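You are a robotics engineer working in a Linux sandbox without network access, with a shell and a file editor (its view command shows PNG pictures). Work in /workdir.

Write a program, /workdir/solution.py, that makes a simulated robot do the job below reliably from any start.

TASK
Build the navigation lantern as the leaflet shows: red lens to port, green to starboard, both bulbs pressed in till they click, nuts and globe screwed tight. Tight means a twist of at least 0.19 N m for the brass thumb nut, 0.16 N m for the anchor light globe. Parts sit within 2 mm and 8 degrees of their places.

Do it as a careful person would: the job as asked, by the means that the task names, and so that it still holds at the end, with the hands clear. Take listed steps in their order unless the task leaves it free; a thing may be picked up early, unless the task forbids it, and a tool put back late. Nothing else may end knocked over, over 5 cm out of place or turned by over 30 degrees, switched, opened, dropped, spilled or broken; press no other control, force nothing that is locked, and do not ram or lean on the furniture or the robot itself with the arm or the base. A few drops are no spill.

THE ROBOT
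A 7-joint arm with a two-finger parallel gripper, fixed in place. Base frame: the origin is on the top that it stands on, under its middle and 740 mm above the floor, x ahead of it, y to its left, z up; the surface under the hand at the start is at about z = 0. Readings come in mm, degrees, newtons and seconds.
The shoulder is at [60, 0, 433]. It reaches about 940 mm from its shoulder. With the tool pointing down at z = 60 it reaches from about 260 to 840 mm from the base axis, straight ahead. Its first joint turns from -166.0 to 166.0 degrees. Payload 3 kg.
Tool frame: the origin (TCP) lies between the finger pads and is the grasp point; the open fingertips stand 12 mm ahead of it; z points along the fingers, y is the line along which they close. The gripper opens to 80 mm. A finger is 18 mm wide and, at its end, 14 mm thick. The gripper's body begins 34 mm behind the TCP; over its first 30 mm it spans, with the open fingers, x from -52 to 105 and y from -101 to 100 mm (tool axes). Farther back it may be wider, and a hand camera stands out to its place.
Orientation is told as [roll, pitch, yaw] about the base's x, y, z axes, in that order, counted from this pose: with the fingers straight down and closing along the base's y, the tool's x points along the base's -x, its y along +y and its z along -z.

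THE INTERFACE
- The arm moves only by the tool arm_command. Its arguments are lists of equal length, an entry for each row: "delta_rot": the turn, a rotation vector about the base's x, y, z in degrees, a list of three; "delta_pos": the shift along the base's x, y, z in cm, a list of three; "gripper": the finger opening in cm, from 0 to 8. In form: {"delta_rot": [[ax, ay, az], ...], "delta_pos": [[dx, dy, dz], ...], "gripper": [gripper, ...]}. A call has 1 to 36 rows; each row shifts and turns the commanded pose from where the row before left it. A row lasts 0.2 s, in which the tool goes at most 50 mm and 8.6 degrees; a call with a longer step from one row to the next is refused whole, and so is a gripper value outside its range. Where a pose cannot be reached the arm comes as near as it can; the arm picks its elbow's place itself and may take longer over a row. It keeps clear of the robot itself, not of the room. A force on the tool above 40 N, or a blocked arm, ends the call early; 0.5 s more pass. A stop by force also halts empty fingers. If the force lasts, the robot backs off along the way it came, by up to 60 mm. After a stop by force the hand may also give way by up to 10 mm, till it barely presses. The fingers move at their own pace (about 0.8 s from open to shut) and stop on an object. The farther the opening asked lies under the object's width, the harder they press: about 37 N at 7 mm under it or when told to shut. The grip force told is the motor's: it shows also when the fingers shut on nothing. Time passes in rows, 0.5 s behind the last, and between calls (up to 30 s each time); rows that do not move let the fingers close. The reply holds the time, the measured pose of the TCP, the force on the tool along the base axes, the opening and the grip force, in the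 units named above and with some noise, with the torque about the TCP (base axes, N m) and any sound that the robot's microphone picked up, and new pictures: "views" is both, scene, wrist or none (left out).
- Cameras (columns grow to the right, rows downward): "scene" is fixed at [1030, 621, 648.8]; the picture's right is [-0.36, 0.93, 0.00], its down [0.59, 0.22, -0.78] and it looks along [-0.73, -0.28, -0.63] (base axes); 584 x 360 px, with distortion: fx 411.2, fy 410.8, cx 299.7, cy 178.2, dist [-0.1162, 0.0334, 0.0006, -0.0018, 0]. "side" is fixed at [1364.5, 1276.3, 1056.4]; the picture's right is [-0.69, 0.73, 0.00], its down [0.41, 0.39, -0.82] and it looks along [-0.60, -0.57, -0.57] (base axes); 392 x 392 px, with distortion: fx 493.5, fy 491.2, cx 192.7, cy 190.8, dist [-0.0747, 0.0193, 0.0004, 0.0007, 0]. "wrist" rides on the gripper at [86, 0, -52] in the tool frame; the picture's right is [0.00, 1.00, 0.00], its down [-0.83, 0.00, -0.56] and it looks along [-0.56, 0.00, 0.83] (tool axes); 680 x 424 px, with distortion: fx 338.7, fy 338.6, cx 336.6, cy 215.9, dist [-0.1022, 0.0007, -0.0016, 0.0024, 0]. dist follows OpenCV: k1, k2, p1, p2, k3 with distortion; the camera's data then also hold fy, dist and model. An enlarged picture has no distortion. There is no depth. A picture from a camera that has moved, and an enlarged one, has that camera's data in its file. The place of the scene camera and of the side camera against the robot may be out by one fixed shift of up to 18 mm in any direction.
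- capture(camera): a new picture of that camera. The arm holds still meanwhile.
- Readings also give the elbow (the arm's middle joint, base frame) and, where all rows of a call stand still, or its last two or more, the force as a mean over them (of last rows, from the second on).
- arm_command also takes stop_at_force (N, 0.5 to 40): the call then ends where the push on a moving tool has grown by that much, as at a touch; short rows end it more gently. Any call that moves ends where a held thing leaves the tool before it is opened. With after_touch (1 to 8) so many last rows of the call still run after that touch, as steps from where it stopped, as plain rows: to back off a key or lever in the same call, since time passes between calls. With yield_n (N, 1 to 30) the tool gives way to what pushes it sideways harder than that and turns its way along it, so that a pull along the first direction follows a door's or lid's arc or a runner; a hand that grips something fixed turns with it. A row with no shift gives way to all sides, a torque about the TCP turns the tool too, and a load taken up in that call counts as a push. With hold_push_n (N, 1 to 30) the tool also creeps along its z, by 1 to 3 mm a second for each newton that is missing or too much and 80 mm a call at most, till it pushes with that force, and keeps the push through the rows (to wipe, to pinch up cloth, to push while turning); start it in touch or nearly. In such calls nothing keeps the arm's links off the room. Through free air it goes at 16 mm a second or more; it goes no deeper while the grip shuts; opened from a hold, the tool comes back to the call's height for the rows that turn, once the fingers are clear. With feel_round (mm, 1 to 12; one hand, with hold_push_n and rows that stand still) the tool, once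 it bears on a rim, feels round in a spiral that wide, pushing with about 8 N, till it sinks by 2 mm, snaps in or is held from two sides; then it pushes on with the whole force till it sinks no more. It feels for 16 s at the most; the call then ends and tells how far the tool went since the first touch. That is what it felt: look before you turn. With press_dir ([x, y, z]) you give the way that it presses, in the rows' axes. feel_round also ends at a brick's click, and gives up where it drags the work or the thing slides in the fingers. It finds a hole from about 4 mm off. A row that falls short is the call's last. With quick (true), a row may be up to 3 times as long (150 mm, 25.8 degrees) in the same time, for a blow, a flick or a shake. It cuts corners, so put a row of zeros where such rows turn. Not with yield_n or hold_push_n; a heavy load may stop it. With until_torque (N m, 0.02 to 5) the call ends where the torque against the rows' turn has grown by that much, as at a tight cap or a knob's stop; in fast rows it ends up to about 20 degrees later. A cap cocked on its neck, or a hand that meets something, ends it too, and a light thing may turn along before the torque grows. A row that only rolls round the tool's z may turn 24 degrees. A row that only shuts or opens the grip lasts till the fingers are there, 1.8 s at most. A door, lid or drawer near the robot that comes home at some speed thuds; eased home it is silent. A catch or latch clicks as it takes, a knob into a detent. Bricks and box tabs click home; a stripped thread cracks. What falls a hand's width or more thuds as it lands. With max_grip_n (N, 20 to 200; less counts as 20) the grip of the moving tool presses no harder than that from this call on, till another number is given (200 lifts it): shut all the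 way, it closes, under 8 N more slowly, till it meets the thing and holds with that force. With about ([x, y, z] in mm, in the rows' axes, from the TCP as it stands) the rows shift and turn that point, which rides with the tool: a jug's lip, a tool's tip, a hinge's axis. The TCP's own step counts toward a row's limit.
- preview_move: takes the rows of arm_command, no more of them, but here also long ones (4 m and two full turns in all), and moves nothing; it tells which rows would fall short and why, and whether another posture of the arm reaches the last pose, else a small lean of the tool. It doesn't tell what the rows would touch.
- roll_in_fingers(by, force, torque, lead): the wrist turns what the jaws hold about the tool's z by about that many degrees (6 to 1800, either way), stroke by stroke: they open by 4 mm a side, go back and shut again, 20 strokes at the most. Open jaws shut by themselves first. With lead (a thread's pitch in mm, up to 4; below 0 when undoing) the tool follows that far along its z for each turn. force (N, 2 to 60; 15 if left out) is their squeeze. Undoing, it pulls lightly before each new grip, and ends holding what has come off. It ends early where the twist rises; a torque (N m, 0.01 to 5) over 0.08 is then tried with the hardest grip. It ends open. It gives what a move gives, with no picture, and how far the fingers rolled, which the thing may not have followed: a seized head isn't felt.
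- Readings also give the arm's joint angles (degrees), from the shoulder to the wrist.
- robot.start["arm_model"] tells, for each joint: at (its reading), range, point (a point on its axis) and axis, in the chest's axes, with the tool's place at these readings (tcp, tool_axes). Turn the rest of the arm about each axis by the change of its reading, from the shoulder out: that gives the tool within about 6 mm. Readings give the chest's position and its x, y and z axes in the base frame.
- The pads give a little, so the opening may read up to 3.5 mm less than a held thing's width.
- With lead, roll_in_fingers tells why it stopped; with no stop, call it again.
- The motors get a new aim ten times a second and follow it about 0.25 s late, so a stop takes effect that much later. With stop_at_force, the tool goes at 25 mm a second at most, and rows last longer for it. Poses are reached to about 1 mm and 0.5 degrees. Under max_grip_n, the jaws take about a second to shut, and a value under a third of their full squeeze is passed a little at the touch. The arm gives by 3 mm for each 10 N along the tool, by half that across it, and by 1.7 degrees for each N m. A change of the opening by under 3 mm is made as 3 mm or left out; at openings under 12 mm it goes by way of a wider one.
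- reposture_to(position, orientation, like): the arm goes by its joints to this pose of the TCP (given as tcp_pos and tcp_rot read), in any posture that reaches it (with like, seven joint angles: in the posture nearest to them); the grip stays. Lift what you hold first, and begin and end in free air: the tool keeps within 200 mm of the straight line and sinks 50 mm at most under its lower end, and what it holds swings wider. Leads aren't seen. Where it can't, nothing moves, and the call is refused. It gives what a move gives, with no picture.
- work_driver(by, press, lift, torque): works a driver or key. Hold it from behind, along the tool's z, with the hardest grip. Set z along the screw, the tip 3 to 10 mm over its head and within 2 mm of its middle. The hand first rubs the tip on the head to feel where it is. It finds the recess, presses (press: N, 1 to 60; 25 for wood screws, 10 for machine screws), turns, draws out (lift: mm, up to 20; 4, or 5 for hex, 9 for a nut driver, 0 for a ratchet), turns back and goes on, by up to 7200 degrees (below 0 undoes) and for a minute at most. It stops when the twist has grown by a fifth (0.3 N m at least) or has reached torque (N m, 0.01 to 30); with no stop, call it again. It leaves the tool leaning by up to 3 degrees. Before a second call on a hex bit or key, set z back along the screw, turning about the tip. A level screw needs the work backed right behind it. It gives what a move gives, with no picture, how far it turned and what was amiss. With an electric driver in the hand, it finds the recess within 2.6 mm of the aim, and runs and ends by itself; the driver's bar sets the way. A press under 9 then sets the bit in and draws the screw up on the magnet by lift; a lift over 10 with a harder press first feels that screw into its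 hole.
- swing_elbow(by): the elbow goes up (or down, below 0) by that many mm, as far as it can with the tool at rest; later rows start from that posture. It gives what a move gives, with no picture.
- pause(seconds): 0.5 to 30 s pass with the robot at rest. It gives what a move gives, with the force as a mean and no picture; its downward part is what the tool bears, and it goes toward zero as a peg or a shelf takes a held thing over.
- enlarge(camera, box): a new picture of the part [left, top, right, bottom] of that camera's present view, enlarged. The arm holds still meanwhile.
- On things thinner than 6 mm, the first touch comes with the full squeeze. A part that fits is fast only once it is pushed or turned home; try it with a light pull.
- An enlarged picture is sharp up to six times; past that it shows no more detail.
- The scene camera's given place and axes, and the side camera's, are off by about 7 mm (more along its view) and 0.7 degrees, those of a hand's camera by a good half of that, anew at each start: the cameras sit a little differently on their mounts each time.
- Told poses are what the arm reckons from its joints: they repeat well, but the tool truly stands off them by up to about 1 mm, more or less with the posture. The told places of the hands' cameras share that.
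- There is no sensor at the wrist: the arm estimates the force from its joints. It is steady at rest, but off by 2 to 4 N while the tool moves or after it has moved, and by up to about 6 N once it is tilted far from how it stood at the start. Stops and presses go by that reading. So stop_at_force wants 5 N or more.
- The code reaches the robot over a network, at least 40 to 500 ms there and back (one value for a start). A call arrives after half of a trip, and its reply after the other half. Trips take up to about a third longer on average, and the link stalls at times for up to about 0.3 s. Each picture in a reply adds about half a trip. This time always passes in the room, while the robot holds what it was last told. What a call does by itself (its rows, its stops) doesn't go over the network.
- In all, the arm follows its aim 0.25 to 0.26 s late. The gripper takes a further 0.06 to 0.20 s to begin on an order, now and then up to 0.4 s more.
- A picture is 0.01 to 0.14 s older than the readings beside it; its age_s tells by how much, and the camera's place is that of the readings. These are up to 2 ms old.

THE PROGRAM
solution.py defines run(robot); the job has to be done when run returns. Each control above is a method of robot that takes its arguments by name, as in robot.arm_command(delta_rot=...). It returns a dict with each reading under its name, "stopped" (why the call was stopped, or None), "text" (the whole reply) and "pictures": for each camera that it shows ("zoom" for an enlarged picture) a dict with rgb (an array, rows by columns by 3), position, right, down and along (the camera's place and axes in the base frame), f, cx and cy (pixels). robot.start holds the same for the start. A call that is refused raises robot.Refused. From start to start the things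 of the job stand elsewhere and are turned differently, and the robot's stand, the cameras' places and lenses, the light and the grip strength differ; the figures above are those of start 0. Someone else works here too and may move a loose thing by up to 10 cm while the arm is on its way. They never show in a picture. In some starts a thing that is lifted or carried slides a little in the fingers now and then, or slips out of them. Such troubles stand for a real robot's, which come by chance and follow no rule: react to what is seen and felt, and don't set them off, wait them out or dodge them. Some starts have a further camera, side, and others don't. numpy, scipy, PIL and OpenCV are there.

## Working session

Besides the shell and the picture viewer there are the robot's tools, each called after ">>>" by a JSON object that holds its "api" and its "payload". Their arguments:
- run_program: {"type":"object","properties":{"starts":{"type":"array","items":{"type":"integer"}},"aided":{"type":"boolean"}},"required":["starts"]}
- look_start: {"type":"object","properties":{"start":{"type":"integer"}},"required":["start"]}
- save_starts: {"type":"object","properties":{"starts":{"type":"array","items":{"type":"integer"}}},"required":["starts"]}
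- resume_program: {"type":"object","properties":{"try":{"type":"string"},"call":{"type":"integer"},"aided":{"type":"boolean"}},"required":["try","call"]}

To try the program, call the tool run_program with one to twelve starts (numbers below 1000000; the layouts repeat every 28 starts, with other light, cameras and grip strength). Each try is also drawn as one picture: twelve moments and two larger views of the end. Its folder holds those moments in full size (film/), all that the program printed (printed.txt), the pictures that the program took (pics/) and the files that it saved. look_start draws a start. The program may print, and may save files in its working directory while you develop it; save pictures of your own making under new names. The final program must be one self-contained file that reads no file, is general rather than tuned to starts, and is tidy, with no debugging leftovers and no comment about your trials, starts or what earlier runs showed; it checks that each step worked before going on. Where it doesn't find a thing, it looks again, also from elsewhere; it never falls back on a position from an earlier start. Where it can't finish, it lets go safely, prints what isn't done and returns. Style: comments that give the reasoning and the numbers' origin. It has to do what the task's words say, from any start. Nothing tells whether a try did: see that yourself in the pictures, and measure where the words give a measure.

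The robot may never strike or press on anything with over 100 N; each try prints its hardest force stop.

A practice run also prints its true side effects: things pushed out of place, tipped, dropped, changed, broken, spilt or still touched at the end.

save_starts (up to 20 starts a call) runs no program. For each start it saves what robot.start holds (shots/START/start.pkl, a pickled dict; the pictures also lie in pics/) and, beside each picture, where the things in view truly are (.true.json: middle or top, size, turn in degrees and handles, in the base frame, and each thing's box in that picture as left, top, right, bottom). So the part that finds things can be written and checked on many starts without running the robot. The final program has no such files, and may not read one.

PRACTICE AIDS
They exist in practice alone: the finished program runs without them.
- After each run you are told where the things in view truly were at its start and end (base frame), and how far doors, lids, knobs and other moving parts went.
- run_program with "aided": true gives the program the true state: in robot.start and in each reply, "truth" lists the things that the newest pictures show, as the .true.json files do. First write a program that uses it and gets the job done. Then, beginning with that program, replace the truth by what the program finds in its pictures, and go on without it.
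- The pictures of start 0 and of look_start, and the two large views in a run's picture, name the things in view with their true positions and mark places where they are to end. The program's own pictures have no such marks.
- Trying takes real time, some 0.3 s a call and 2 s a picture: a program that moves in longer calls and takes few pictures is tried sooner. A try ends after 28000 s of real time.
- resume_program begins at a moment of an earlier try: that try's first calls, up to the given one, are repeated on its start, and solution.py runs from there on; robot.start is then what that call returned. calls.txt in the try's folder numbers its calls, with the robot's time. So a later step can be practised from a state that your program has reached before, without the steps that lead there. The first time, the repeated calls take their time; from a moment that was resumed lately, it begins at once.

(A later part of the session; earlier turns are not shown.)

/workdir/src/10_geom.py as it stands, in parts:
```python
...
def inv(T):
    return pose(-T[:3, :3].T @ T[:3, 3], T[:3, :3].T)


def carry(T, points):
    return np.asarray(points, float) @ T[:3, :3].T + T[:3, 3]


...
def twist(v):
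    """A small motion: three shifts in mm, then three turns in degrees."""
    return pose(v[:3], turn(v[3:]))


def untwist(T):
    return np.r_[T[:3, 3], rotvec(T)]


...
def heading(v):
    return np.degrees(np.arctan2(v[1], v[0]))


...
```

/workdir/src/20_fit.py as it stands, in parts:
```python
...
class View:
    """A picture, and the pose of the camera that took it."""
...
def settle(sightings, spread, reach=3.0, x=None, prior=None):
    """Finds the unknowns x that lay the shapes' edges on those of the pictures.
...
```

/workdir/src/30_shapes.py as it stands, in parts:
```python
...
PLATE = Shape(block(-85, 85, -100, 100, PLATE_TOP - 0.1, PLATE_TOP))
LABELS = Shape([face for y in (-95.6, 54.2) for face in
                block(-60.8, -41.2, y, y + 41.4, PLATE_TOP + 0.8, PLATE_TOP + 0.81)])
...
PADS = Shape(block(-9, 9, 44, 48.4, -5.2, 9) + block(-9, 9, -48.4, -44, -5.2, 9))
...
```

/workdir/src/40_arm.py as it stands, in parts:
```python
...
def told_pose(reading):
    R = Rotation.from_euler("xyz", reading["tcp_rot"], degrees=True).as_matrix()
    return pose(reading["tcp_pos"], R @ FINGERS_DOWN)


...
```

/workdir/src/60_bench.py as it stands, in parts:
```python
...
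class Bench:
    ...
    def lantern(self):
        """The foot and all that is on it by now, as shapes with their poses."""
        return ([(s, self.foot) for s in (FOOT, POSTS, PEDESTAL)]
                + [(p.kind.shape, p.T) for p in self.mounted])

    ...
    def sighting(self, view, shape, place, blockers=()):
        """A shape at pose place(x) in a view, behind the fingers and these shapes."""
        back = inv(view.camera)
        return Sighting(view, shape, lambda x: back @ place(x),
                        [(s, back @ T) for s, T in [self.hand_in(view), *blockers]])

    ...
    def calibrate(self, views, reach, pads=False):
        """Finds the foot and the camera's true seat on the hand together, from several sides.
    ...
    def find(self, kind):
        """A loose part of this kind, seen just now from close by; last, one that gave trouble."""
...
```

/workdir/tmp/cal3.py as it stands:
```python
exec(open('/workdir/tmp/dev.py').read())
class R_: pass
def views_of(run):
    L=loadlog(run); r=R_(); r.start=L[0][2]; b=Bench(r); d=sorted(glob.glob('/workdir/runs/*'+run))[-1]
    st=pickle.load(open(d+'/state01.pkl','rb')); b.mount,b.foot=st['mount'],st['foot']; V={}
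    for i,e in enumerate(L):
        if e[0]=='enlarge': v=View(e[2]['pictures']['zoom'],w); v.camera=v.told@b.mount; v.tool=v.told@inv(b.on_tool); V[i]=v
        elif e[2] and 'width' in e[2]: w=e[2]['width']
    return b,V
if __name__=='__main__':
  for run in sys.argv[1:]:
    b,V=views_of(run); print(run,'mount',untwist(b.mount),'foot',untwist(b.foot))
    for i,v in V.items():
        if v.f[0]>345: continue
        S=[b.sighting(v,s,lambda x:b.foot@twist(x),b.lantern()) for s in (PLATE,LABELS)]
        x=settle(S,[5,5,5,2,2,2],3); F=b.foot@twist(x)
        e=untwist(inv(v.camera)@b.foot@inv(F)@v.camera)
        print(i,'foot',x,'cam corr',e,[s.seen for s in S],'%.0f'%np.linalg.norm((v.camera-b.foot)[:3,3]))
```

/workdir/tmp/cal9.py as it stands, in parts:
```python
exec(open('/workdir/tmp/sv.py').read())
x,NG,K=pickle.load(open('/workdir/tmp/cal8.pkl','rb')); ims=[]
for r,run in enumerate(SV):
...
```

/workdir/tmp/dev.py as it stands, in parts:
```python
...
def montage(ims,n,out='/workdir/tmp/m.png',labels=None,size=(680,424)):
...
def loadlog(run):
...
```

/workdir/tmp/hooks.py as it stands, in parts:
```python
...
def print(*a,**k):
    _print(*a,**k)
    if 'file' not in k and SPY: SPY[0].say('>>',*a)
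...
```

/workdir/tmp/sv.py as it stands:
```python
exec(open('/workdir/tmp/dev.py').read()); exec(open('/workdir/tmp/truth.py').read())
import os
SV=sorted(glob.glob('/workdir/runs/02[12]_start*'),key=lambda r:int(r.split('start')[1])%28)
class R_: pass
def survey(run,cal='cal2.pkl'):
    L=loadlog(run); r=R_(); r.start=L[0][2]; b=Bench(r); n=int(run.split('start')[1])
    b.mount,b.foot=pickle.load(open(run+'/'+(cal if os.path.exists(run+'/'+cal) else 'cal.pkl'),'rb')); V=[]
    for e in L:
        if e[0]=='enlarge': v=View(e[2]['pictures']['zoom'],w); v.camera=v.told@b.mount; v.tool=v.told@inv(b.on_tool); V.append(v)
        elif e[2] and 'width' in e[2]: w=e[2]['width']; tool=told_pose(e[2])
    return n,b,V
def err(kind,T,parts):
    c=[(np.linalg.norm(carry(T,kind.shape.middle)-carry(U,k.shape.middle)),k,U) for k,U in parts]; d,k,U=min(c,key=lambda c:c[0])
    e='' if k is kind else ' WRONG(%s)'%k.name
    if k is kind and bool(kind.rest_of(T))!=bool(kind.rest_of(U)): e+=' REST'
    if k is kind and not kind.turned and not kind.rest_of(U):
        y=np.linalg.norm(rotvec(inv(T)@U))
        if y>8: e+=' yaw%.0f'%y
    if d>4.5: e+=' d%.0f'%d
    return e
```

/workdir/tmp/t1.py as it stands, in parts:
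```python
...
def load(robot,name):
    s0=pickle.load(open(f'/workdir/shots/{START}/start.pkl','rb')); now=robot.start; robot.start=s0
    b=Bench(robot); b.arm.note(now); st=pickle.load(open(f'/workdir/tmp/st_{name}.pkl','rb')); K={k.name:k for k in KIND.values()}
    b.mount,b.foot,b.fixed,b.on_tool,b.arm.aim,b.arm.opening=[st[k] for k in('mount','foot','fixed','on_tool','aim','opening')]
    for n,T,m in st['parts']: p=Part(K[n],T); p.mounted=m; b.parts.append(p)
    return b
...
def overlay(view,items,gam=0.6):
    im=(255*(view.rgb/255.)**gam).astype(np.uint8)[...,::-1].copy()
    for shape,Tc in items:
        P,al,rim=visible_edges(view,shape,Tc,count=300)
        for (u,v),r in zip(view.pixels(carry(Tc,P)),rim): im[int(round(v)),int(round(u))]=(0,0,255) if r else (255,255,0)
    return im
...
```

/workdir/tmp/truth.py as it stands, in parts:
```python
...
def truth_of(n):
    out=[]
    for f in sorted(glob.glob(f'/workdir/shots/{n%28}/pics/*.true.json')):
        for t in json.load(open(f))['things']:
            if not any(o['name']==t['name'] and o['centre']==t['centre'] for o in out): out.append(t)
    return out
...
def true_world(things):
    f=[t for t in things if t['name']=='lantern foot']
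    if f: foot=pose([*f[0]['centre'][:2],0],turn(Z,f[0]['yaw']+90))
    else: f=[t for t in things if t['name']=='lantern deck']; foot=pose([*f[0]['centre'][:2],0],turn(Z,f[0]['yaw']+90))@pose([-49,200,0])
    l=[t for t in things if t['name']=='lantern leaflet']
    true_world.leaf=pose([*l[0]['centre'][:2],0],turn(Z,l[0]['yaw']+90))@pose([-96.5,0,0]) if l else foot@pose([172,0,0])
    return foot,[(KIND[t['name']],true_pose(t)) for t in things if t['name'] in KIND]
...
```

View /workdir/tmp/m.png

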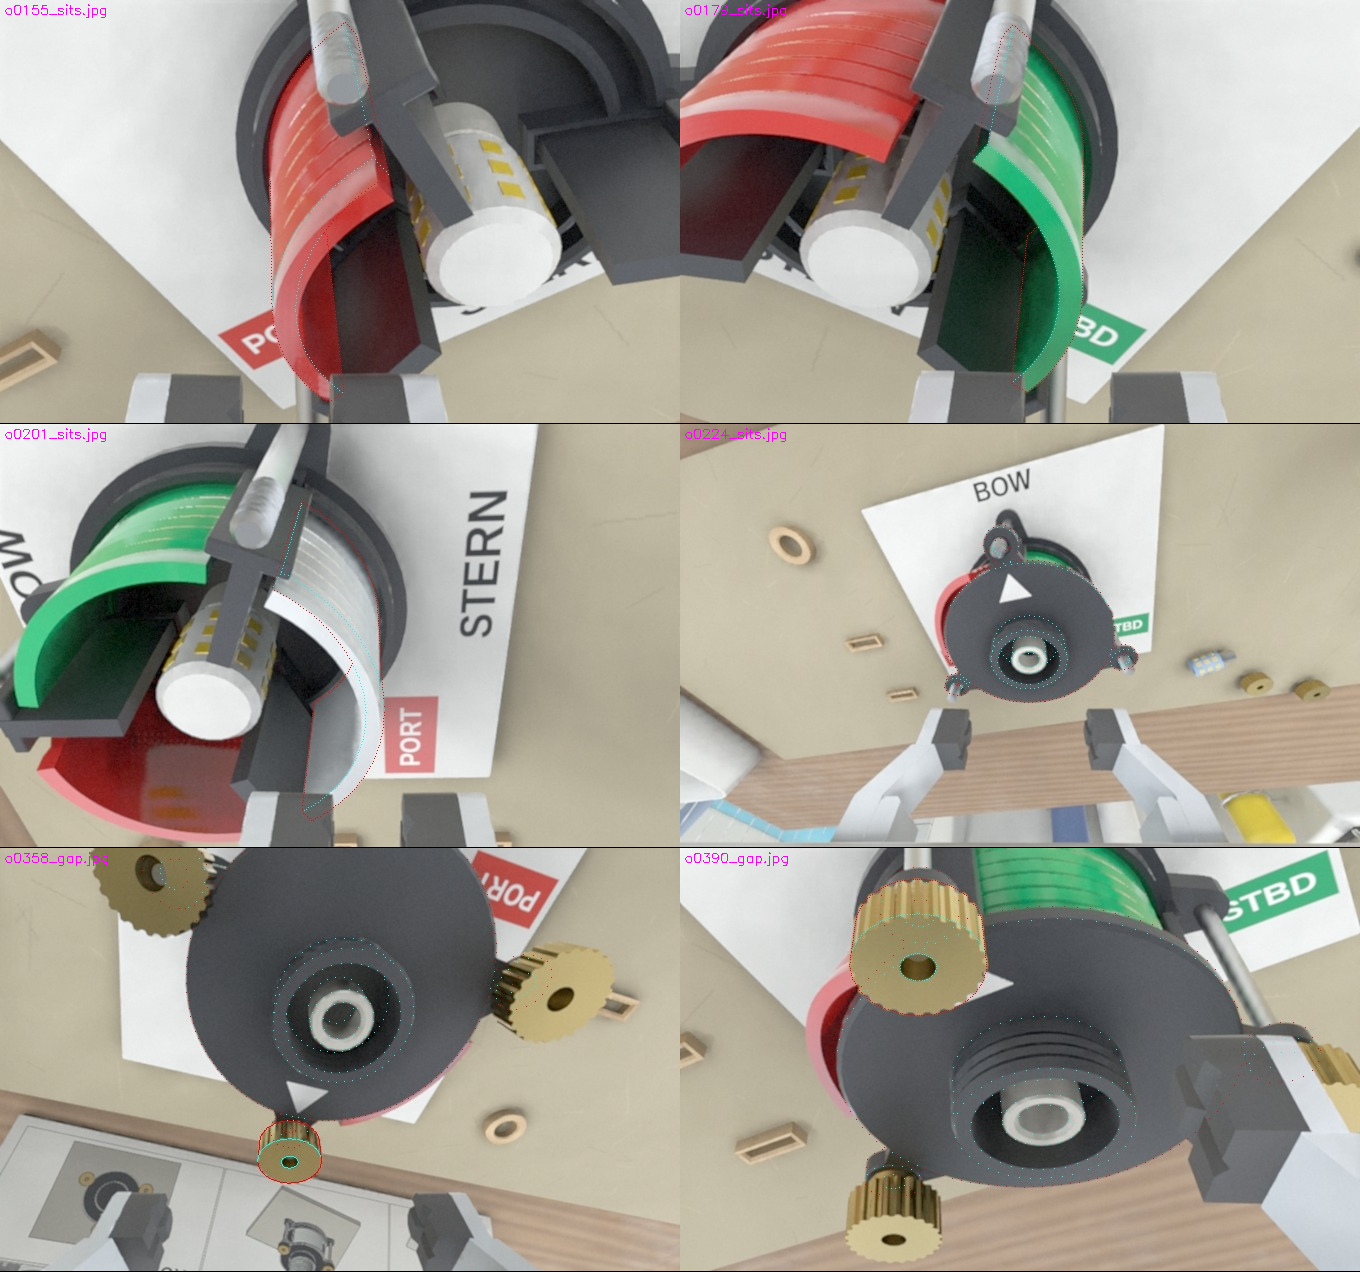

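```bash
cd /workdir && cat > tmp/cal10.py <<'E'
exec(open('/workdir/tmp/cal3.py').read().split("if __name__")[0])
for run in sys.argv[1:]:
    b,V=views_of(run); print(run,'mount',untwist(b.mount),'foot',untwist(b.foot)[[0,1,2,5]]); k=0
    for i,v in V.items():
        if v.f[0]>345 or i>350 or np.linalg.norm((v.camera-b.foot)[:3,3])>330: continue
        S=[b.sighting(v,s,lambda x:b.foot@twist(x),b.lantern()) for s in (PLATE,LABELS)]
        x=settle(S,[5,5,5,.1,.1,2],3); F=b.foot@twist(x); d=(F-b.foot)[:3,3]
        if S[0].seen<100: continue
        print(i,'base',d,'tool',v.tool[:3,:3].T@d,'yaw %.2f'%x[5],'toolyaw %.0f'%heading(-v.tool[:3,0]),'z %.0f'%v.tool[2,3],'%.2f'%S[0].support)
E
python tmp/cal10.py 025_start4 025_start2
```

```text
025_start4 mount [-2.09  3.4  -2.52  0.09  0.01 -0.14] foot [394.41 280.88   0.49 -89.72]
4 base [ 0.36 -1.64 -0.44] tool [-1.42 -0.91 -0.43] yaw -0.02 toolyaw -45 z 197 1.00
6 base [1.53 0.32 0.07] tool [-1.31 -0.85 -0.07] yaw -0.02 toolyaw 45 z 158 1.00
8 base [-0.42  1.6   0.28] tool [-1.44 -0.83 -0.27] yaw 0.07 toolyaw 135 z 158 1.00
10 base [-1.42 -0.3   0.74] tool [-1.22 -0.79 -0.73] yaw 0.01 toolyaw -135 z 158 1.00
61 base [0.26 1.74 0.22] tool [-1.38 -1.1  -0.22] yaw 0.02 toolyaw 120 z 153 0.97
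74 base [1.19 2.08 0.38] tool [-1.7  -1.68 -0.38] yaw -0.01 toolyaw 105 z 134 1.00
86 base [ 1.86 -0.62  0.19] tool [-1.47 -1.29 -0.19] yaw -0.04 toolyaw 23 z 173 0.99
110 base [-1.15  1.91  0.28] tool [-1.78 -1.34 -0.28] yaw 0.00 toolyaw 158 z 172 1.00
148 base [1.77 0.23 0.36] tool [-1.17 -1.35 -0.36] yaw 0.01 toolyaw 57 z 156 0.93
168 base [-0.12  2.15  0.28] tool [-1.85 -1.11 -0.28] yaw 0.02 toolyaw 124 z 172 0.95
194 base [ 1.82 -1.06  0.27] tool [-1.81 -1.08 -0.26] yaw 0.06 toolyaw 1 z 157 0.90
208 base [-0.77 -0.39  1.99] tool [ 0.57  0.64 -1.99] yaw 0.04 toolyaw 75 z 86 1.00
213 base [-0.16  0.06  1.5 ] tool [-0.02  0.17 -1.5 ] yaw 0.11 toolyaw 75 z 87 0.98
216 base [1.27 1.25 0.21] tool [-1.53 -0.92 -0.21] yaw 0.03 toolyaw 75 z 154 0.68
217 base [1.33 1.2  0.22] tool [-1.5  -0.99 -0.22] yaw 0.04 toolyaw 75 z 154 0.68
224 base [1.54 1.31 0.34] tool [-1.62 -1.22 -0.33] yaw 0.03 toolyaw 77 z 155 0.80
238 base [ 1.63 -0.42  0.62] tool [-0.84 -1.46 -0.63] yaw -0.14 toolyaw 45 z 141 0.81
251 base [ 1.53 -0.64  0.77] tool [-0.63 -1.54 -0.76] yaw 0.08 toolyaw 45 z 143 0.77
265 base [-0.91 -1.42  0.51] tool [-1.13 -1.25 -0.51] yaw 0.03 toolyaw -75 z 144 0.76
266 base [-0.83 -1.41  0.53] tool [-1.14 -1.17 -0.53] yaw 0.05 toolyaw -75 z 144 0.75
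274 base [-0.17 -1.66  0.1 ] tool [-1.35 -0.99 -0.1 ] yaw 0.05 toolyaw -60 z 143 0.70
287 base [ 2.08 -0.09  0.51] tool [-1.59 -1.34 -0.5 ] yaw 0.03 toolyaw 38 z 141 0.66
299 base [1.85 0.26 0.51] tool [-1.49 -1.12 -0.5 ] yaw 0.08 toolyaw 45 z 143 0.65
308 base [-0.28 -2.02  0.39] tool [-1.88 -0.79 -0.39] yaw 0.12 toolyaw -75 z 143 0.57
318 base [ 0.28 -1.87  0.25] tool [-1.76 -0.7  -0.25] yaw 0.11 toolyaw -60 z 143 0.71
333 base [-1.78  0.74  0.4 ] tool [-1.35 -1.38 -0.4 ] yaw -0.01 toolyaw -157 z 142 0.69
343 base [-1.65  1.1   0.41] tool [-1.31 -1.48 -0.41] yaw -0.04 toolyaw -165 z 144 0.68
025_start2 mount [-1.58 -3.92 -2.35  0.3  -0.01  0.15] foot [321.26 394.58   0.42   0.03]
4 base [-0.05  0.16  0.44] tool [ 0.35  0.12 -0.29] yaw 0.00 toolyaw -30 z 201 1.00
6 base [-0.21 -0.39  0.05] tool [ 0.39  0.21 -0.05] yaw -0.00 toolyaw 90 z 163 1.00
8 base [0.15 0.26 0.02] tool [ 0.29 -0.07 -0.02] yaw 0.02 toolyaw -135 z 162 1.00
10 base [ 0.12  0.   -0.08] tool [ 0.08 -0.09  0.08] yaw -0.01 toolyaw 135 z 162 1.00
16 base [-0.4  -0.01 -0.28] tool [0.01 0.4  0.28] yaw -0.01 toolyaw 90 z 128 1.00
60 base [-0.45  0.2   0.21] tool [ 0.45  0.2  -0.21] yaw 0.04 toolyaw -0 z 153 1.00
70 base [-0.57  0.19  0.3 ] tool [ 0.58  0.18 -0.3 ] yaw 0.03 toolyaw -0 z 137 1.00
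80 base [-0.12 -0.02 -0.29] tool [-0.02  0.12  0.29] yaw -0.05 toolyaw 113 z 172 1.00
101 base [-0.24 -0.39  0.22] tool [ 0.45  0.07 -0.23] yaw -0.01 toolyaw 68 z 172 0.90
122 base [-0.26  0.46  0.19] tool [ 0.47  0.23 -0.19] yaw 0.00 toolyaw -34 z 156 0.97
132 base [-0.34  0.62  0.14] tool [ 0.49  0.52 -0.14] yaw 0.06 toolyaw -15 z 137 1.00
143 base [-0.36 -0.09  0.13] tool [ 0.35  0.13 -0.13] yaw 0.03 toolyaw 34 z 171 0.97
165 base [-0.17  0.47  0.03] tool [ 0.43 -0.25 -0.03] yaw -0.02 toolyaw -100 z 156 0.87
180 base [-0.43  0.47 -0.3 ] tool [0.61 0.19 0.3 ] yaw -0.10 toolyaw -30 z 86 1.00
185 base [-0.11  0.47  0.03] tool [ 0.33  0.35 -0.03] yaw -0.17 toolyaw -30 z 86 1.00
188 base [-0.33  0.08  0.2 ] tool [ 0.33 -0.1  -0.21] yaw 0.03 toolyaw -30 z 154 0.67
189 base [-0.31  0.15  0.19] tool [ 0.34 -0.03 -0.19] yaw 0.04 toolyaw -30 z 154 0.67
198 base [-0.35  0.36  0.28] tool [ 0.48  0.14 -0.28] yaw 0.04 toolyaw -30 z 152 0.71
214 base [-0.06  0.24 -0.08] tool [-0.24  0.06  0.08] yaw 0.02 toolyaw 90 z 142 0.73
223 base [-0.1   0.06  0.19] tool [-0.06  0.1  -0.19] yaw -0.00 toolyaw 90 z 144 0.68
237 base [-0.03  0.04  0.13] tool [ 0.03  0.03 -0.13] yaw -0.06 toolyaw -15 z 144 0.77
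238 base [-0.04  0.12  0.15] tool [ 0.07  0.1  -0.15] yaw -0.06 toolyaw -15 z 144 0.77
245 base [ 0.18 -0.06 -0.12] tool [-0.18  0.04  0.12] yaw 0.01 toolyaw -30 z 144 0.72
260 base [ 0.24  0.12 -0.29] tool [-0.25 -0.12  0.28] yaw 0.01 toolyaw 53 z 143 0.75
270 base [-0.18 -0.04 -0.09] tool [0.12 0.13 0.09] yaw 0.11 toolyaw 60 z 144 0.67
284 base [-0.59 -0.1   0.41] tool [ 0.54 -0.25 -0.41] yaw 0.09 toolyaw -15 z 143 0.77
```

```bash
cd /workdir && cat > tmp/cal11.py <<'E'
exec(open('/workdir/tmp/cal3.py').read().split("if __name__")[0])
ims=[]
for run in sys.argv[1:]:
    b,V=views_of(run); V=[V[i] for i in sorted(V)][1:5]; print(run,'was',untwist(b.mount))
    ov=lambda: ims.append(overlay(V[1],[(PADS,inv(b.on_tool@b.mount))],up=4)[1150:1500,560:1120])
    ov()
    for k in range(2): s=b.calibrate(V,4); print(' nopads',untwist(b.mount),untwist(b.foot)[[0,1,2,5]],s)
    ov()
    for k in range(2): s=b.calibrate(V,4,True); print(' pads',untwist(b.mount),untwist(b.foot)[[0,1,2,5]],s)
montage(ims,2,size=(560,350))
E
python tmp/cal11.py 025_start4 025_start1 025_start2 025_start6
```

```text
025_start4 was [-2.09  3.4  -2.52  0.09  0.01 -0.14]
 nopads [-0.94  1.13 -2.65 -0.09 -0.06 -0.16] [394.4  280.87   0.13 -89.72] 1.0
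 nopads [-0.95  1.09 -2.56 -0.09 -0.05 -0.16] [394.39 280.88   0.03 -89.71] 1.0
 pads [-2.09  3.4  -2.52  0.09  0.01 -0.15] [394.41 280.88   0.49 -89.71] 0.9701913851436651
 pads [-1.93  3.34 -2.54  0.09 -0.04 -0.04] [394.4  280.87   0.51 -89.82] 0.998738833712095
025_start1 was [ 1.13  1.14  0.2   0.12 -0.17 -0.17]
 nopads [ 1.98 -0.27 -0.09 -0.   -0.24 -0.08] [  52.53 -505.15    0.01 -135.08] 0.9996962202985596
 nopads [ 2.04 -0.33 -0.07 -0.01 -0.26 -0.03] [  52.54 -505.16   -0.01 -135.13] 0.9996961408025349
 pads [ 1.13  1.13  0.21  0.11 -0.17 -0.17] [  52.4  -505.47    0.1  -134.97] 0.997456482441007
 pads [ 1.16  1.13  0.2   0.12 -0.18 -0.15] [  52.4  -505.47    0.1  -135.  ] 0.9994571868867193
025_start2 was [-1.58 -3.92 -2.35  0.3  -0.01  0.15]
 nopads [-1.62 -3.85 -1.84  0.3  -0.    0.13] [321.16 394.66   0.13   0.04] 0.9996507648250331
 nopads [-1.63 -3.89 -1.76  0.3  -0.    0.12] [321.15 394.67   0.04   0.06] 0.9996513071245156
 pads [-1.57 -3.93 -2.35  0.3  -0.01  0.15] [321.26 394.58   0.43   0.02] 0.9996742226935763
 pads [-1.57 -3.93 -2.35  0.3  -0.01  0.15] [321.26 394.58   0.45   0.02] 0.9996735503429486
025_start6 was [ 0.42  7.25 -1.09 -0.31 -0.22 -0.28]
 nopads [-0.06  6.11 -1.01 -0.43 -0.28  0.  ] [394.73 278.78   0.2  -90.32] 1.0
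 nopads [-0.01  6.   -0.95 -0.45 -0.29  0.03] [394.75 278.78   0.13 -90.35] 1.0
 pads [ 0.41  7.22 -1.08 -0.32 -0.22 -0.3 ] [394.91 278.87   0.42 -90.01] 0.995407810480113
 pads [ 0.39  7.23 -1.09 -0.31 -0.22 -0.33] [394.9  278.87   0.43 -89.99] 0.9975784186801016
```

View /workdir/tmp/m.png

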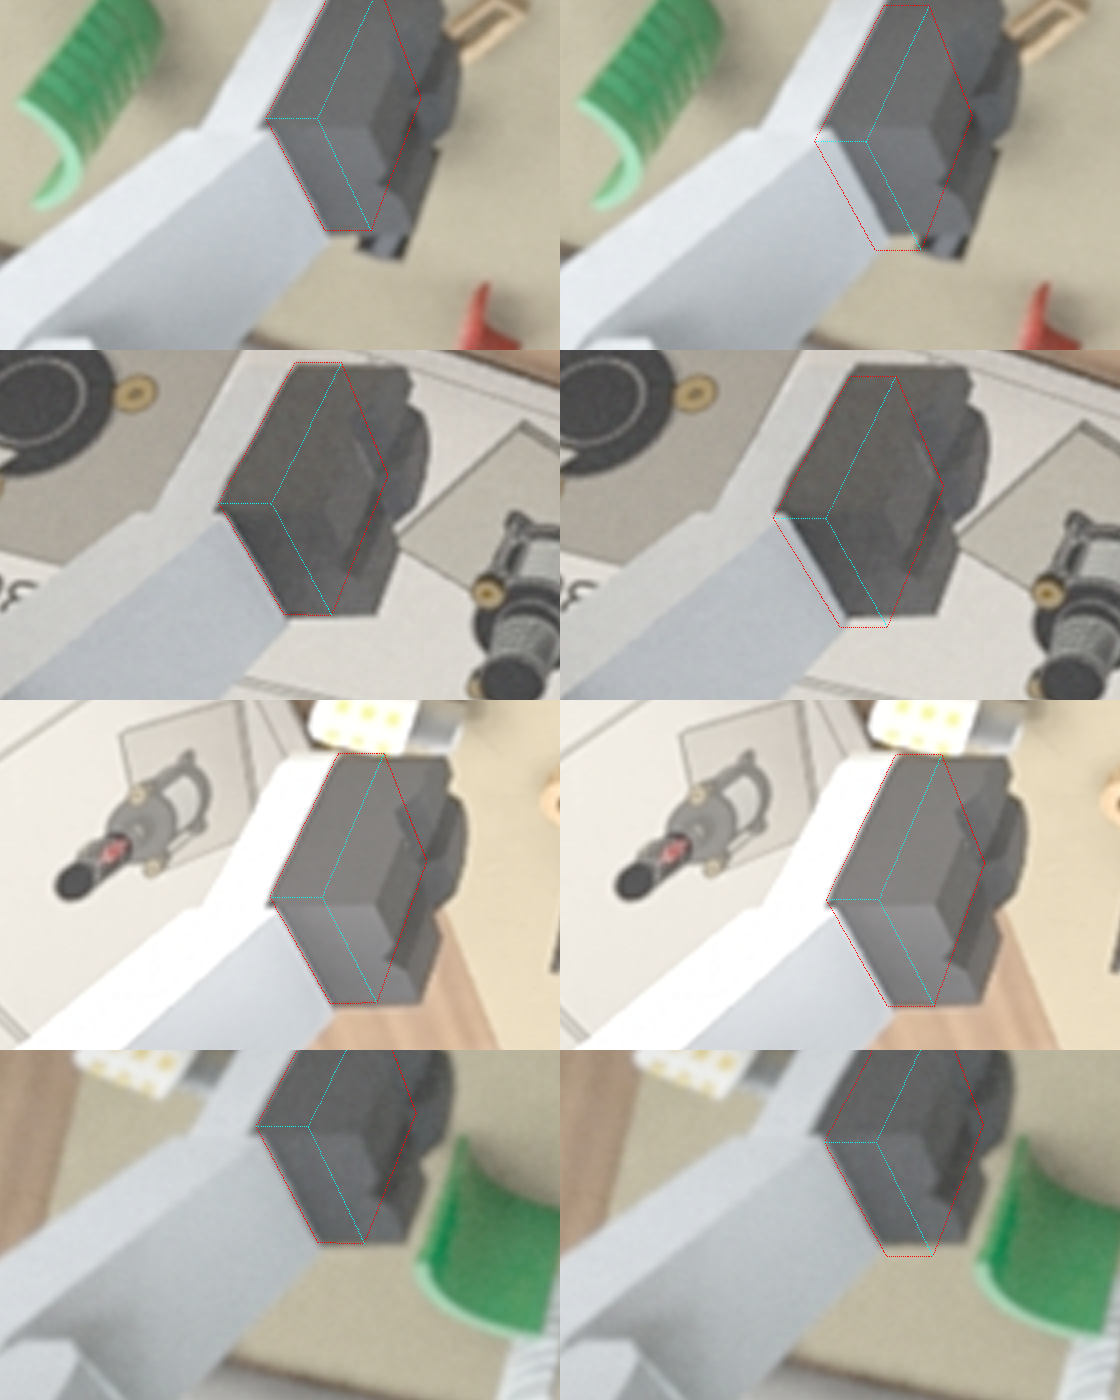

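```bash
cd /workdir && cat > tmp/ins.py <<'E'
import sys,re,glob
for run in sys.argv[1:]:
    L=open(sorted(glob.glob('/workdir/runs/*'+run))[-1]+'/trace.txt').read().split('\n'); print(run)
    for i,l in enumerate(L):
        if '# put_in' in l or 'does not go into' in l:
            j=i
            while j>0 and 'DONE' not in L[j] and 'max_grip_n: 30}' not in L[j]: j-=1
            out=[]; on=False
            for m in L[j:i]:
                if '# foot' in m: on=True; out.append('|')
                if not on: continue
                p=re.search(r' p\[(.*?),(.*?),(.*?)\]',m)
                if 'stop_at_force' in m: out.append(('S' if 'stopped in' in m else 'm')+p.group(3))
                if 'feel_round' in m:
                    t=re.search(r'first touch: (\[.*?\])',m); out.append('feel'+(t.group(1).replace(' ','') if t else '')+p.group(3)+('s' if 'sank' in m else '')+('h' if 'held from' in m else ''))
            s=next((m for m in L[i:i+14] if '# sits' in m),'')
            print(' ',l.strip()[2:].replace('put_in ',''),' '.join(out),re.sub(r'\s+',' ',s[s.find(' 0.'):] if ' 0.' in s else '')[:44])
E
python tmp/ins.py 025_start1 025_start2 025_start4
```

```text
025_start1
  large bulb height 0.6 calls 5 | m94.2 S87.1 feel[0.9,0.0,0.0]78.6sh  0.76 [ 0.6 -0.3 0.8 -0. 0.3 -2.2]
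  screen height 0.1 calls 8 | m90.5 S80.1  0.93 [ 1.1 -0.2 -1.1 0. 0.6 -0. ]
  screen height 1.5 calls 4 | m90.7 S80.8  0.62 [ 1.4 0.5 1.1 2.4 -3. 2.8]
  red lens height 3.3 calls 6 | m90.0 S86.9 feel[2.0,-0.5,-3.9]83.2  0.48 [ 2.1 2.2 6.3 0.8 -4.3 -3. ]
  >> Trouble: the green lens does not go into its place | S125.2 feel[0.4,-2.2,-1.9]122.9 feel[0.5,-2.0,-2.3]120.7 feel[0.6,1.6,-36.1]84.8sh | S121.9 feel[1.8,-1.4,-1.0]120.6 | S121.3 feel[1.6,1.9,-1.0]120.0 
  green lens height 0.2 calls 20 | S124.5 feel[1.4,-1.8,-2.9]121.1 feel[-2.5,0.6,-0.9]120.1 | S123.6 feel[-1.0,-1.2,-0.5]122.1 feel[-0.9,-1.4,-0.4]121.8 | m86.2 S78.3  0.84 [-0.5 -0.4 0.7 1.1 -0.5 -0.5]
  stern lens height 0.0 calls 8 | m90.2 S79.7  0.97 [-0.4 -1.2 0.1 0.5 -0.2 0.1]
  deck height -0.2 calls 5 | m128.1 S112.5 feel[0.6,1.4,-2.8]109.0sh  0.91 [ 0.5 0.3 -1.1 -0.2 -0. -0. ]
  nut height 5.4 calls 8 | m126.2 S122.5 feel[1.4,3.5,-4.6]117.9sh 
  nut height 4.7 calls 9 | m126.6 S117.9 feel[0.1,-0.1,-0.1]117.7sh 
  nut height 4.2 calls 5 | m127.1 S117.3 feel[0.1,0.1,-0.1]117.2sh 
  small bulb height 1.2 calls 6 | m143.0 S137.1 feel[0.6,0.0,-8.8]128.6sh  0.97 [-1.6 -0.8 1.2 0.4 1.1 0.3]
  globe height -0.1 calls 16 | m155.2 S145.4 feel[0.2,0.0,-0.3]145.1 feel[-0.1,-0.3,-0.5]144.7 feel[0.0,0.0,-0.2]144.4sh | m160.8 S144.7 feel[0.0,0.2,-0.5]144.2 feel[0.0,0.0,0.0]144.2sh  0.75 [-1.7 -2. 5.2 -0. 0.2 -1. ]
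025_start2
  large bulb height 0.8 calls 4 | m94.6 S79.8  0.82 [-0.6 0.8 0.1 0.3 -0.2 -0.5]
  screen height -0.3 calls 5 | m90.6 S86.6 feel[-2.3,1.3,-6.7]79.9sh  0.1 0.6 -1.3 0.1 0.4 -0.1]
  screen height -0.5 calls 5 | m92.0 S87.5 feel[0.0,2.4,-6.5]81.1sh  0. ]
  red lens height -0.5 calls 4 | m92.2 m79.9  0.97 [ 1.2 0.7 -0.2 0.4 -0.3 0.3]
  green lens height -0.2 calls 5 | m91.2 S80.3  0.89 [-0.2 -0.1 -0.4 -0.4 -0.4 0.5]
  stern lens height -0.3 calls 6 | m92.1 S88.1 feel[-2.1,-0.9,-7.0]81.0sh  0.94 [ 0.3 -1.6 0.4 -0.5 -0.3 0.2]
  deck height -1.3 calls 7 | m128.5 m108.3  0.85 [-0.2 0.3 -1.2 -0. 0.1 0.2]
  nut height 5.5 calls 5 | m126.6 S122.7 feel[-1.8,2.4,-4.3]118.3sh 
  nut height 4.3 calls 6 | m127.9 S123.2 feel[0.1,1.7,-5.4]117.6sh 
025_start4
  large bulb height 0.8 calls 6 | m94.5 S89.2 feel[-0.4,-0.1,-9.0]79.7sh  0.82 [-3.4 -2.3 1. -2.3 2.6 2.7]
  screen height -1.0 calls 8 | m92.3 m80.6  0.96 [ 2. -1.3 -1.4 0.1 0.2 0.1]
  screen height -1.1 calls 6 | m92.3 S86.1 feel[-0.3,-1.1,-5.6]80.5sh  0.97 [ 2.5 -1.2 -1.6 0. -0. 0.5]
  red lens height 3.5 calls 5 | m91.9 S86.9 feel[0.4,0.5,-2.6]84.0  0.89 [ 1.4 0.3 3.1 -2.6 -0.5 -3.6]
  green lens height 0.1 calls 9 | m91.5 S87.4 feel[-0.4,-2.2,-6.9]80.1sh  0.90 [-0.8 -1.5 0.4 0.4 -0.4 1.1]
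  stern lens height -1.1 calls 5 | m92.7 S87.7 feel[1.3,-0.4,-0.2]81.0sh  0.79 [-1.6 -3.5 0.1 -4.1 1.3 0.1]
  deck height 0.1 calls 5 | m129.0 S113.0 feel[-0.9,0.4,-3.3]109.6sh  0.84 [-1.9 1.6 -0.3 0. -1. -0.2]
  nut height 5.5 calls 9 | m127.2 S118.6 feel[0.1,0.1,-0.1]118.5sh 
  nut height 4.5 calls 8 | m126.5 S117.8 feel[-0.6,-0.5,-0.2]117.3sh 
  nut height 5.4 calls 6 | m127.2 S123.4 feel[1.5,-1.8,-5.1]118.4sh 
  small bulb height 0.2 calls 6 | m144.4 S138.0 feel[-0.4,-0.7,-9.2]128.7sh  0.4]
  globe height 4.5 calls 6 | m157.6 S146.0 feel[0.0,0.0,0.0]145.9sh  0.78 [ 2.7 -0.3 6. 1.1 -2.2 -1.5]
```

```bash
cd /workdir && cat > tmp/ins2.py <<'E'
import sys,re,glob,numpy as np
from scipy.spatial.transform import Rotation as Ro
np.set_printoptions(precision=1,suppress=True,floatmode='fixed')
def P(m):
    p=re.search(r' p(\[.*?\]) r(\[.*?\]) F(\[.*?\])',m); return [np.array(eval(p.group(k))) for k in (1,2,3)]
rows=[]
for run in sys.argv[1:]:
    L=open(sorted(glob.glob('/workdir/runs/*'+run))[-1]+'/trace.txt').read().split('\n')
    for i,l in enumerate(L):
        if '# put_in' in l:
            j=i
            while '# foot' not in L[j]: j-=1
            last=[m for m in L[j:i] if ' p[' in m]; k=max(n for n,m in enumerate(last) if 'stop_at_force' in m)
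            a,b=P(last[k-1]),P(last[-1]); R=Ro.from_euler('xyz',a[1],degrees=True).as_matrix()@np.diag([-1,1,-1])
            h=j
            while 'max_grip_n: 30}' not in L[h]: h-=1
            ih=sum(np.array([float(v) for v in re.search(r'\[(.*?)\]',m).group(1).split()]) for m in L[h:j] if '# inhand' in m)
            rows.append((l.split('put_in ')[1].split(' height')[0],run[-2:],'d',(R.T@(b[0]-a[0]))[:2],'rot',R.T@(b[1]-a[1]),'F',(R.T@(b[2]-a[2]))[:2],'feel' if 'feel' in last[-1] else '    ','ih',ih))
for r in sorted(rows,key=lambda r:r[0]): print(*r)
E
python tmp/ins2.py 025_start1 025_start2 025_start4
```

```text
deck t1 d [1.0 0.8] rot [-0.6 -0.4  1.3] F [-0.1 -0.3] feel ih [-0.1 -0.1  0.0 -0.1 -0.3 -0.1]
deck t2 d [-0.1 -0.1] rot [ 0.2 -0.1 -0.0] F [-2.0 -1.3]      ih [-1.3  0.0  0.0  0.3  0.1 -0.4]
deck t4 d [-0.2  0.5] rot [ 0.1  0.6 -1.6] F [1.0 0.6] feel ih [ 1.7  0.0 -0.2  0.0 -0.2  0.1]
globe t1 d [-0.4 -1.1] rot [-0.1  0.1  1.9] F [0.3 1.0] feel ih [ 2.3  0.0 -1.5  0.9 -1.7  0.0]
globe t4 d [-0.7  0.6] rot [ 0.1 -0.3  0.2] F [0.5 0.8] feel ih [ 0.7  0.1 -1.5 -0.9 -0.3  0.4]
green lens t1 d [-1.3  0.0] rot [-0.2  0.2  0.1] F [-0.3 -2.0]      ih [  2.4   0.4  -2.5  -0.6 -11.3  -4.7]
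green lens t2 d [-0.7  0.5] rot [0.0 0.0 0.0] F [ 0.3 -1.2]      ih [-2.2 -0.3 -1.1  1.0  0.2 -2.8]
green lens t4 d [1.4 1.7] rot [-0.3  0.9  3.1] F [-1.2 -0.1] feel ih [-0.5  0.3 -1.8 -0.5  0.1 -0.2]
large bulb t1 d [1.0 1.9] rot [-0.1  0.2  0.3] F [ 0.4 -0.6] feel ih [-0.6  0.0 -0.4 -0.3  0.3 -2.2]
large bulb t2 d [0.3 0.3] rot [0.0 0.0 0.0] F [-0.4 -1.1]      ih [-0.5  0.1  0.4  0.2  0.2  0.5]
large bulb t4 d [0.3 0.9] rot [0.0 0.0 0.0] F [0.5 0.2] feel ih [ 1.0 -0.1  0.2 -1.6  0.2 -1.2]
nut t1 d [-2.3  2.2] rot [0.2 0.3 0.1] F [1.2 0.6] feel ih [-1.1  0.2  1.1 -0.2 -0.9  0.5]
nut t1 d [-1.2  0.7] rot [ 0.4  0.1 -0.2] F [ 0.9 -0.5] feel ih [-1.8  0.0  1.9  0.1 -1.0 -2.1]
nut t1 d [-1.3  1.2] rot [-0.5  0.2  0.1] F [-0.4 -1.1] feel ih [-1.8 -0.1  1.2  0.0 -0.9 -2.8]
nut t2 d [-3.4  1.6] rot [-0.2 -0.0 -0.4] F [-0.6  0.3] feel ih [-3.0  0.2  1.2 -0.2 -1.0  2.5]
nut t2 d [-1.8  0.7] rot [ 0.2 -0.1  0.0] F [-0.6 -1.0] feel ih [-3.3 -0.1  2.0  0.2 -1.2  0.7]
nut t4 d [-0.7  0.1] rot [-0.0  0.1  2.2] F [-0.0 -1.2] feel ih [-0.5  0.0  1.1  0.4 -0.8  1.2]
nut t4 d [0.4 0.0] rot [ 0.0 -0.0 -1.2] F [0.2 0.7] feel ih [-0.1  0.1  0.7  0.0 -0.9  0.3]
nut t4 d [0.7 2.2] rot [-0.1  0.5  0.1] F [-0.4 -1.6] feel ih [-1.6  0.1  1.2 -0.1 -0.2 -2.9]
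red lens t1 d [-2.0 -1.2] rot [0.1 0.5 1.6] F [1.0 6.9] feel ih [-0.1 -0.4 -1.1  0.6  0.1  0.6]
red lens t2 d [-0.2  0.2] rot [ 0.1  0.1 -0.0] F [-0.7 -0.2]      ih [-1.9  0.4 -1.3 -0.7  0.1  1.5]
red lens t4 d [-1.1 -0.6] rot [-0.2 -0.1  0.4] F [-3.2  0.8] feel ih [-0.2 -0.4 -1.3  0.7  0.2  0.3]
screen t1 d [-0.6  0.4] rot [-0.2 -0.1 -0.0] F [0.3 1.0]      ih [ 0.6  0.0 -2.1 -0.1 -1.1 -0.1]
screen t1 d [1.1 0.2] rot [ 0.0 -0.0 -0.1] F [-0.4  0.3]      ih [ 1.9  0.1 -2.8 -0.1 -2.0 -0.1]
screen t2 d [-2.7  1.2] rot [ 0.4  0.3 -0.1] F [ 1.7 -0.3] feel ih [-0.5  0.1 -1.9 -0.1 -0.7 -0.3]
screen t2 d [-2.9  0.8] rot [ 0.4 -0.2  0.1] F [-0.1 -0.5] feel ih [-1.9  0.1 -1.0 -0.1 -1.5 -0.1]
screen t4 d [-0.1 -0.3] rot [ 0.1 -0.3 -0.0] F [-1.4 -0.1]      ih [-0.6  0.0 -1.1  0.0 -0.2 -0.4]
screen t4 d [0.2 1.4] rot [-0.4 -0.0 -0.0] F [0.1 0.5] feel ih [ 0.2  0.0 -1.1 -0.2 -0.2  0.0]
small bulb t1 d [0.6 1.1] rot [-0.2 -0.4  0.1] F [ 0.4 -0.3] feel ih [0.2 0.0 0.3 0.0 0.6 0.5]
small bulb t4 d [-1.0  0.9] rot [-0.3  0.1  0.1] F [ 0.5 -0.3] feel ih [ 0.0  0.0  0.0 -0.5 -0.5 -0.8]
stern lens t1 d [-0.3  0.0] rot [0.0 0.0 0.0] F [-1.0  0.4]      ih [ 2.1  0.4 -1.4 -0.8 -0.2 -4.5]
stern lens t2 d [-1.1 -2.0] rot [0.1 0.1 0.0] F [ 1.4 -1.4] feel ih [-1.6 -0.4 -0.1  1.2 -0.1 -1.3]
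stern lens t4 d [-1.5  0.7] rot [ 0.4 -0.0 -0.6] F [2.5 0.4] feel ih [ 1.4  0.4 -0.6 -0.9  0.3 -3.0]
```

```bash
cd /workdir && cat > tmp/chk.py <<'E'
exec(open('/workdir/tmp/dev.py').read())
for run in sys.argv[1:]:
    L=loadlog(run); s=L[0][2]; O=inv(told_pose(s))@View(s['pictures']['wrist']).told; E=[]
    for i,e in enumerate(L[:300]):
        if e[0]=='enlarge': E.append(untwist(inv(tool)@View(e[2]['pictures']['zoom']).told@inv(O)))
        elif e[2] and 'tcp_pos' in e[2]: tool=told_pose(e[2])
    E=np.array(E); print(run,O[:3,3],'mean',E.mean(0),'sd',E.std(0),'max',abs(E).max(0))
z=[e for e in L if e[0]=='enlarge'][0][2]; print({k:v for k,v in z['pictures']['zoom'].items() if k!='rgb'}); print(z.keys()); print({k:v for k,v in s['pictures']['wrist'].items() if k!='rgb'})
E
python tmp/chk.py 025_start4 025_start2 025_start1
```

```text
025_start4 [ 87.1   1.  -51.4] mean [-0.86 -0.51 -0.08  0.02 -0.01 -0.03] sd [0.78 0.73 0.31 0.06 0.06 0.12] max [2.43 2.24 1.74 0.2  0.25 0.54]
025_start2 [ 85.1  -0.2 -51.6] mean [ 1.05  0.01  0.07  0.01  0.01 -0.04] sd [0.66 0.64 0.25 0.04 0.04 0.04] max [2.52 1.42 1.05 0.19 0.13 0.21]
025_start1 [ 86.8   0.5 -51.7] mean [-0.25 -0.43 -0.01  0.02 -0.02  0.01] sd [0.56 0.53 0.27 0.05 0.06 0.06] max [1.65 1.48 0.92 0.11 0.16 0.21]
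{'position': array([-147.8, -601.8,  492. ]), 'right': array([-0.26,  0.97, -0.  ]), 'down': array([0.91, 0.24, 0.33]), 'along': array([ 0.32,  0.08, -0.94]), 'f': 248.3, 'cx': 345.4, 'cy': 213.1, 'age_s': 0.043}
dict_keys(['stopped', 'text', '0.73 times; it has an f, cx and cy of its own', 'pictures'])
{'position': array([-301.8, -385.6,  318.1]), 'right': array([-0.,  1.,  0.]), 'down': array([0.83, 0.  , 0.56]), 'along': array([ 0.56,  0.  , -0.83]), 'f': 338.7, 'cx': 336.6, 'cy': 215.9, 'fy': 338.6, 'dist': array([-0.1,  0. , -0. ,  0. ,  0. ]), 'model': 'radial', 'age_s': 0.03}
```

```bash
cd /workdir && cat > tmp/chk2.py <<'E'
exec(open('/workdir/tmp/dev.py').read())
for run in sys.argv[1:]:
    L=loadlog(run); s=L[0][2]; O=inv(told_pose(s))@View(s['pictures']['wrist']).told; D=[]
    for i,e in enumerate(L[:330]):
        if e[0]=='enlarge': D.append((i,tool,e[2]['pictures']['zoom']['position'],prev))
        elif e[2] and 'tcp_pos' in e[2]: tool=told_pose(e[2]); prev=e[0]
    A=np.vstack([np.c_[T[:3,:3],np.eye(3)] for i,T,p,_ in D]); y=np.concatenate([p-T[:3,3] for i,T,p,_ in D]); x=np.linalg.lstsq(A,y,rcond=None)[0]; r=(y-A@x).reshape(-1,3)
    print(run,'start',O[:3,3],'o',x[:3],'c',x[3:],'sd',r.std(0),'start tool',told_pose(s)[:3,3], 'start c', told_pose(s)[:3,:3]@(O[:3,3]-[86,0,-52]))
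    if run==sys.argv[1]:
        for (i,T,p,pr) in D[:26]: print(i,pr[:3],T[:3,3].round(),'yaw %.0f'%heading(-T[:3,0]),'base',p-carry(T,[86,0,-52]))
E
python tmp/chk2.py 025_start4 025_start2 025_start1
```

```text
025_start4 start [ 87.1   1.  -51.4] o [ 86.39  -0.06 -52.02] c [-0.71  0.88 -0.56] sd [0.27 0.33 0.22] start tool [460.4 152.5 310.1] start c [-1.1  1.  -0.6]
2 rep [319. 253. 420.] yaw -15 base [-0.83  1.2   0.2 ]
4 rep [424. 251. 198.] yaw -45 base [-1.15  1.22 -0.22]
6 rep [367. 256. 158.] yaw 45 base [-1.2   0.72 -0.8 ]
8 rep [420. 256. 158.] yaw 135 base [-0.5   0.68 -0.6 ]
10 rep [420. 307. 158.] yaw -135 base [-0.01  0.79 -0.5 ]
12 rep [706. 340. 247.] yaw -150 base [-0.7   0.83  0.1 ]
14 rep [ 66. 366. 235.] yaw -105 base [-0.38  1.35 -0.64]
16 rep [591. 172. 124.] yaw -165 base [-0.29  1.13 -0.7 ]
18 rep [570. 167.  84.] yaw -112 base [-0.41  1.2  -0.38]
23 arm [570. 166.  84.] yaw -112 base [-0.32  1.01 -0.38]
26 arm [633. 412.  54.] yaw 30 base [-1.04  0.45 -0.65]
32 arm [615. 403. 124.] yaw 30 base [-1.14  0.45 -0.65]
35 arm [628. 424.  86.] yaw 120 base [-0.94  0.55 -0.38]
40 arm [626. 426.  84.] yaw 121 base [-0.49  0.92  0.28]
44 arm [725. 199.  73.] yaw 80 base [-0.93  0.55 -1.33]
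50 arm [745. 207. 131.] yaw -165 base [-0.63  1.06 -0.6 ]
52 rep [723. 203. 104.] yaw 150 base [-0.41  0.57 -0.7 ]
57 arm [723. 204. 103.] yaw 150 base [-0.07  0.39 -0.45]
60 rep [394. 281. 154.] yaw 120 base [-0.28  0.59 -0.75]
61 rep [394. 281. 154.] yaw 120 base [-0.08  0.59 -0.75]
70 arm [393. 283. 123.] yaw 119 base [-0.33  0.22 -0.38]
74 arm [424. 429. 134.] yaw 105 base [-0.61  0.49 -0.7 ]
76 rep [417. 454. 105.] yaw -21 base [-0.9   0.68 -0.4 ]
78 rep [419. 450. 105.] yaw -21 base [-1.22  1.21 -0.2 ]
83 arm [420. 450. 105.] yaw -21 base [-1.15  1.02 -0.4 ]
85 rep [421. 292. 172.] yaw 22 base [-0.9   1.34 -0.35]
025_start2 start [ 85.1  -0.2 -51.6] o [ 86.36  -0.04 -52.13] c [ 0.88 -0.27 -0.61] sd [0.22 0.14 0.19] start tool [278.9 329.2 311.4] start c [ 0.9 -0.2 -0.4]
025_start1 start [ 86.8   0.5 -51.7] o [ 86.4   -0.02 -51.85] c [-0.35  0.6  -0.19] sd [0.27 0.22 0.27] start tool [-215.  -386.1  266.4] start c [-0.8  0.5 -0.3]
```

```bash
cd /workdir && cat > tmp/chk3.py <<'E'
exec(open('/workdir/tmp/sv.py').read())
x,NG,K=pickle.load(open('/workdir/tmp/cal8.pkl','rb')); R=[]
for r,run in enumerate(SV):
    L=loadlog(run); c=[]
    for i,e in enumerate(L):
        if e[0]=='enlarge': c.append(e[2]['pictures']['zoom']['position']-carry(tool,[86.4,0,-52]))
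        elif e[2] and 'tcp_pos' in e[2]: tool=told_pose(e[2])
    n=int(run.split('start')[1]); F,_=true_world(truth_of(n)); u=x[NG+K*r:NG+K*r+K]; d=F[:3,:3]@u[6:9]
    s=L[0][2]; c0=s['pictures']['wrist']['position']-carry(told_pose(s),[86.4,0,-52])
    print(n,'c',np.mean(c[1:5],0),'sd',np.std(c[1:5],0),'foot-truth',d,'c0',c0); R.append(np.r_[np.mean(c[1:5],0),d])
R=np.array(R); print([np.polyfit(R[:,k],R[:,3+k],1) for k in range(3)],(R[:,:3]-R[:,3:]).std(0))
print(L[1][2]['text'][:300]); print(L[1][2]['tcp_pos'],L[1][2]['tcp_rot']); print(repr([e for e in L if e[0]=='enlarge'][0][2]['pictures']['zoom']['right'].tolist()))
E
python tmp/chk3.py
```

```text
28 c [-0.8  -0.07 -0.53] sd [0.21 0.14 0.12] foot-truth [-0.61  0.28  0.1 ] c0 [-0.7 -0.4 -0.4]
30 c [-0.44  0.55 -0.39] sd [0.16 0.3  0.11] foot-truth [-0.21  0.97 -0.15] c0 [-0.4  0.4 -0.1]
31 c [ 0.16  1.   -0.41] sd [0.23 0.3  0.11] foot-truth [0.45 1.08 0.34] c0 [-0.1  0.8 -0.5]
33 c [ 0.06  1.12 -0.67] sd [0.22 0.13 0.27] foot-truth [-0.06  0.13 -0.65] c0 [-0.1   0.91 -0.5 ]
7 c [ 0.96 -0.31 -0.48] sd [0.18 0.09 0.04] foot-truth [1.63 0.09 0.49] c0 [ 1.2  -0.06 -0.2 ]
9 c [-0.24  0.66 -0.37] sd [0.1  0.18 0.05] foot-truth [-0.35  0.05  0.2 ] c0 [-0.2   1.01 -0.4 ]
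41 c [ 0.64  0.41 -0.85] sd [0.62 0.58 0.42] foot-truth [ 0.96  0.14 -0.44] c0 [-0.28  0.72 -0.9 ]
42 c [ 0.25  0.7  -0.44] sd [0.37 0.18 0.11] foot-truth [-0.09  0.58 -0.21] c0 [ 0.9   0.55 -0.1 ]
43 c [ 0.79 -0.03 -1.25] sd [0.52 0.17 0.08] foot-truth [ 0.27 -0.06 -0.12] c0 [ 1.2  0.2 -1.2]
16 c [ 0.4   1.12 -0.59] sd [0.11 0.15 0.21] foot-truth [ 0.24  1.   -0.02] c0 [ 0.4  0.7 -0.4]
46 c [-0.62  0.26 -0.41] sd [0.14 0.24 0.17] foot-truth [-0.29 -0.25  0.21] c0 [-0.8   0.05 -0.3 ]
47 c [-0.83  0.29 -0.52] sd [0.17 0.15 0.09] foot-truth [-1.38 -0.69 -0.13] c0 [-0.9  0.5 -0.6]
49 c [-0.23  1.   -0.37] sd [0.3  0.26 0.04] foot-truth [0.27 0.18 0.23] c0 [-0.1   0.95 -0.4 ]
26 c [ 0.58  0.61 -0.52] sd [0.22 0.12 0.04] foot-truth [0.96 0.23 0.14] c0 [ 0.4  0.5 -0.4]
[array([1.09, 0.08]), array([ 0.52, -0.01]), array([0.58, 0.32])] [0.37 0.47 0.28]
time: 3.1
tcp_pos: [320.0, 428.4, 293.6]
tcp_rot: [0.0, 0.0, 0.0]
wrist_force: [-0.1, -0.8, -0.4]
wrist_torque: [0.17, 0.13, -0.05]
width: 80.0
grasp_force: 0.1
joint angles: [58.9, 3.9, -0.1, 136.3, 0.0, 39.8, 58.8]
elbow: [113.9, 89.1, 743.0]
joints allow a turn about the tool's z of: [60.0, -270.
[320.0, 428.4, 293.6] [0.0, 0.0, 0.0]
[0.5036, 0.8639, -0.0012]
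```

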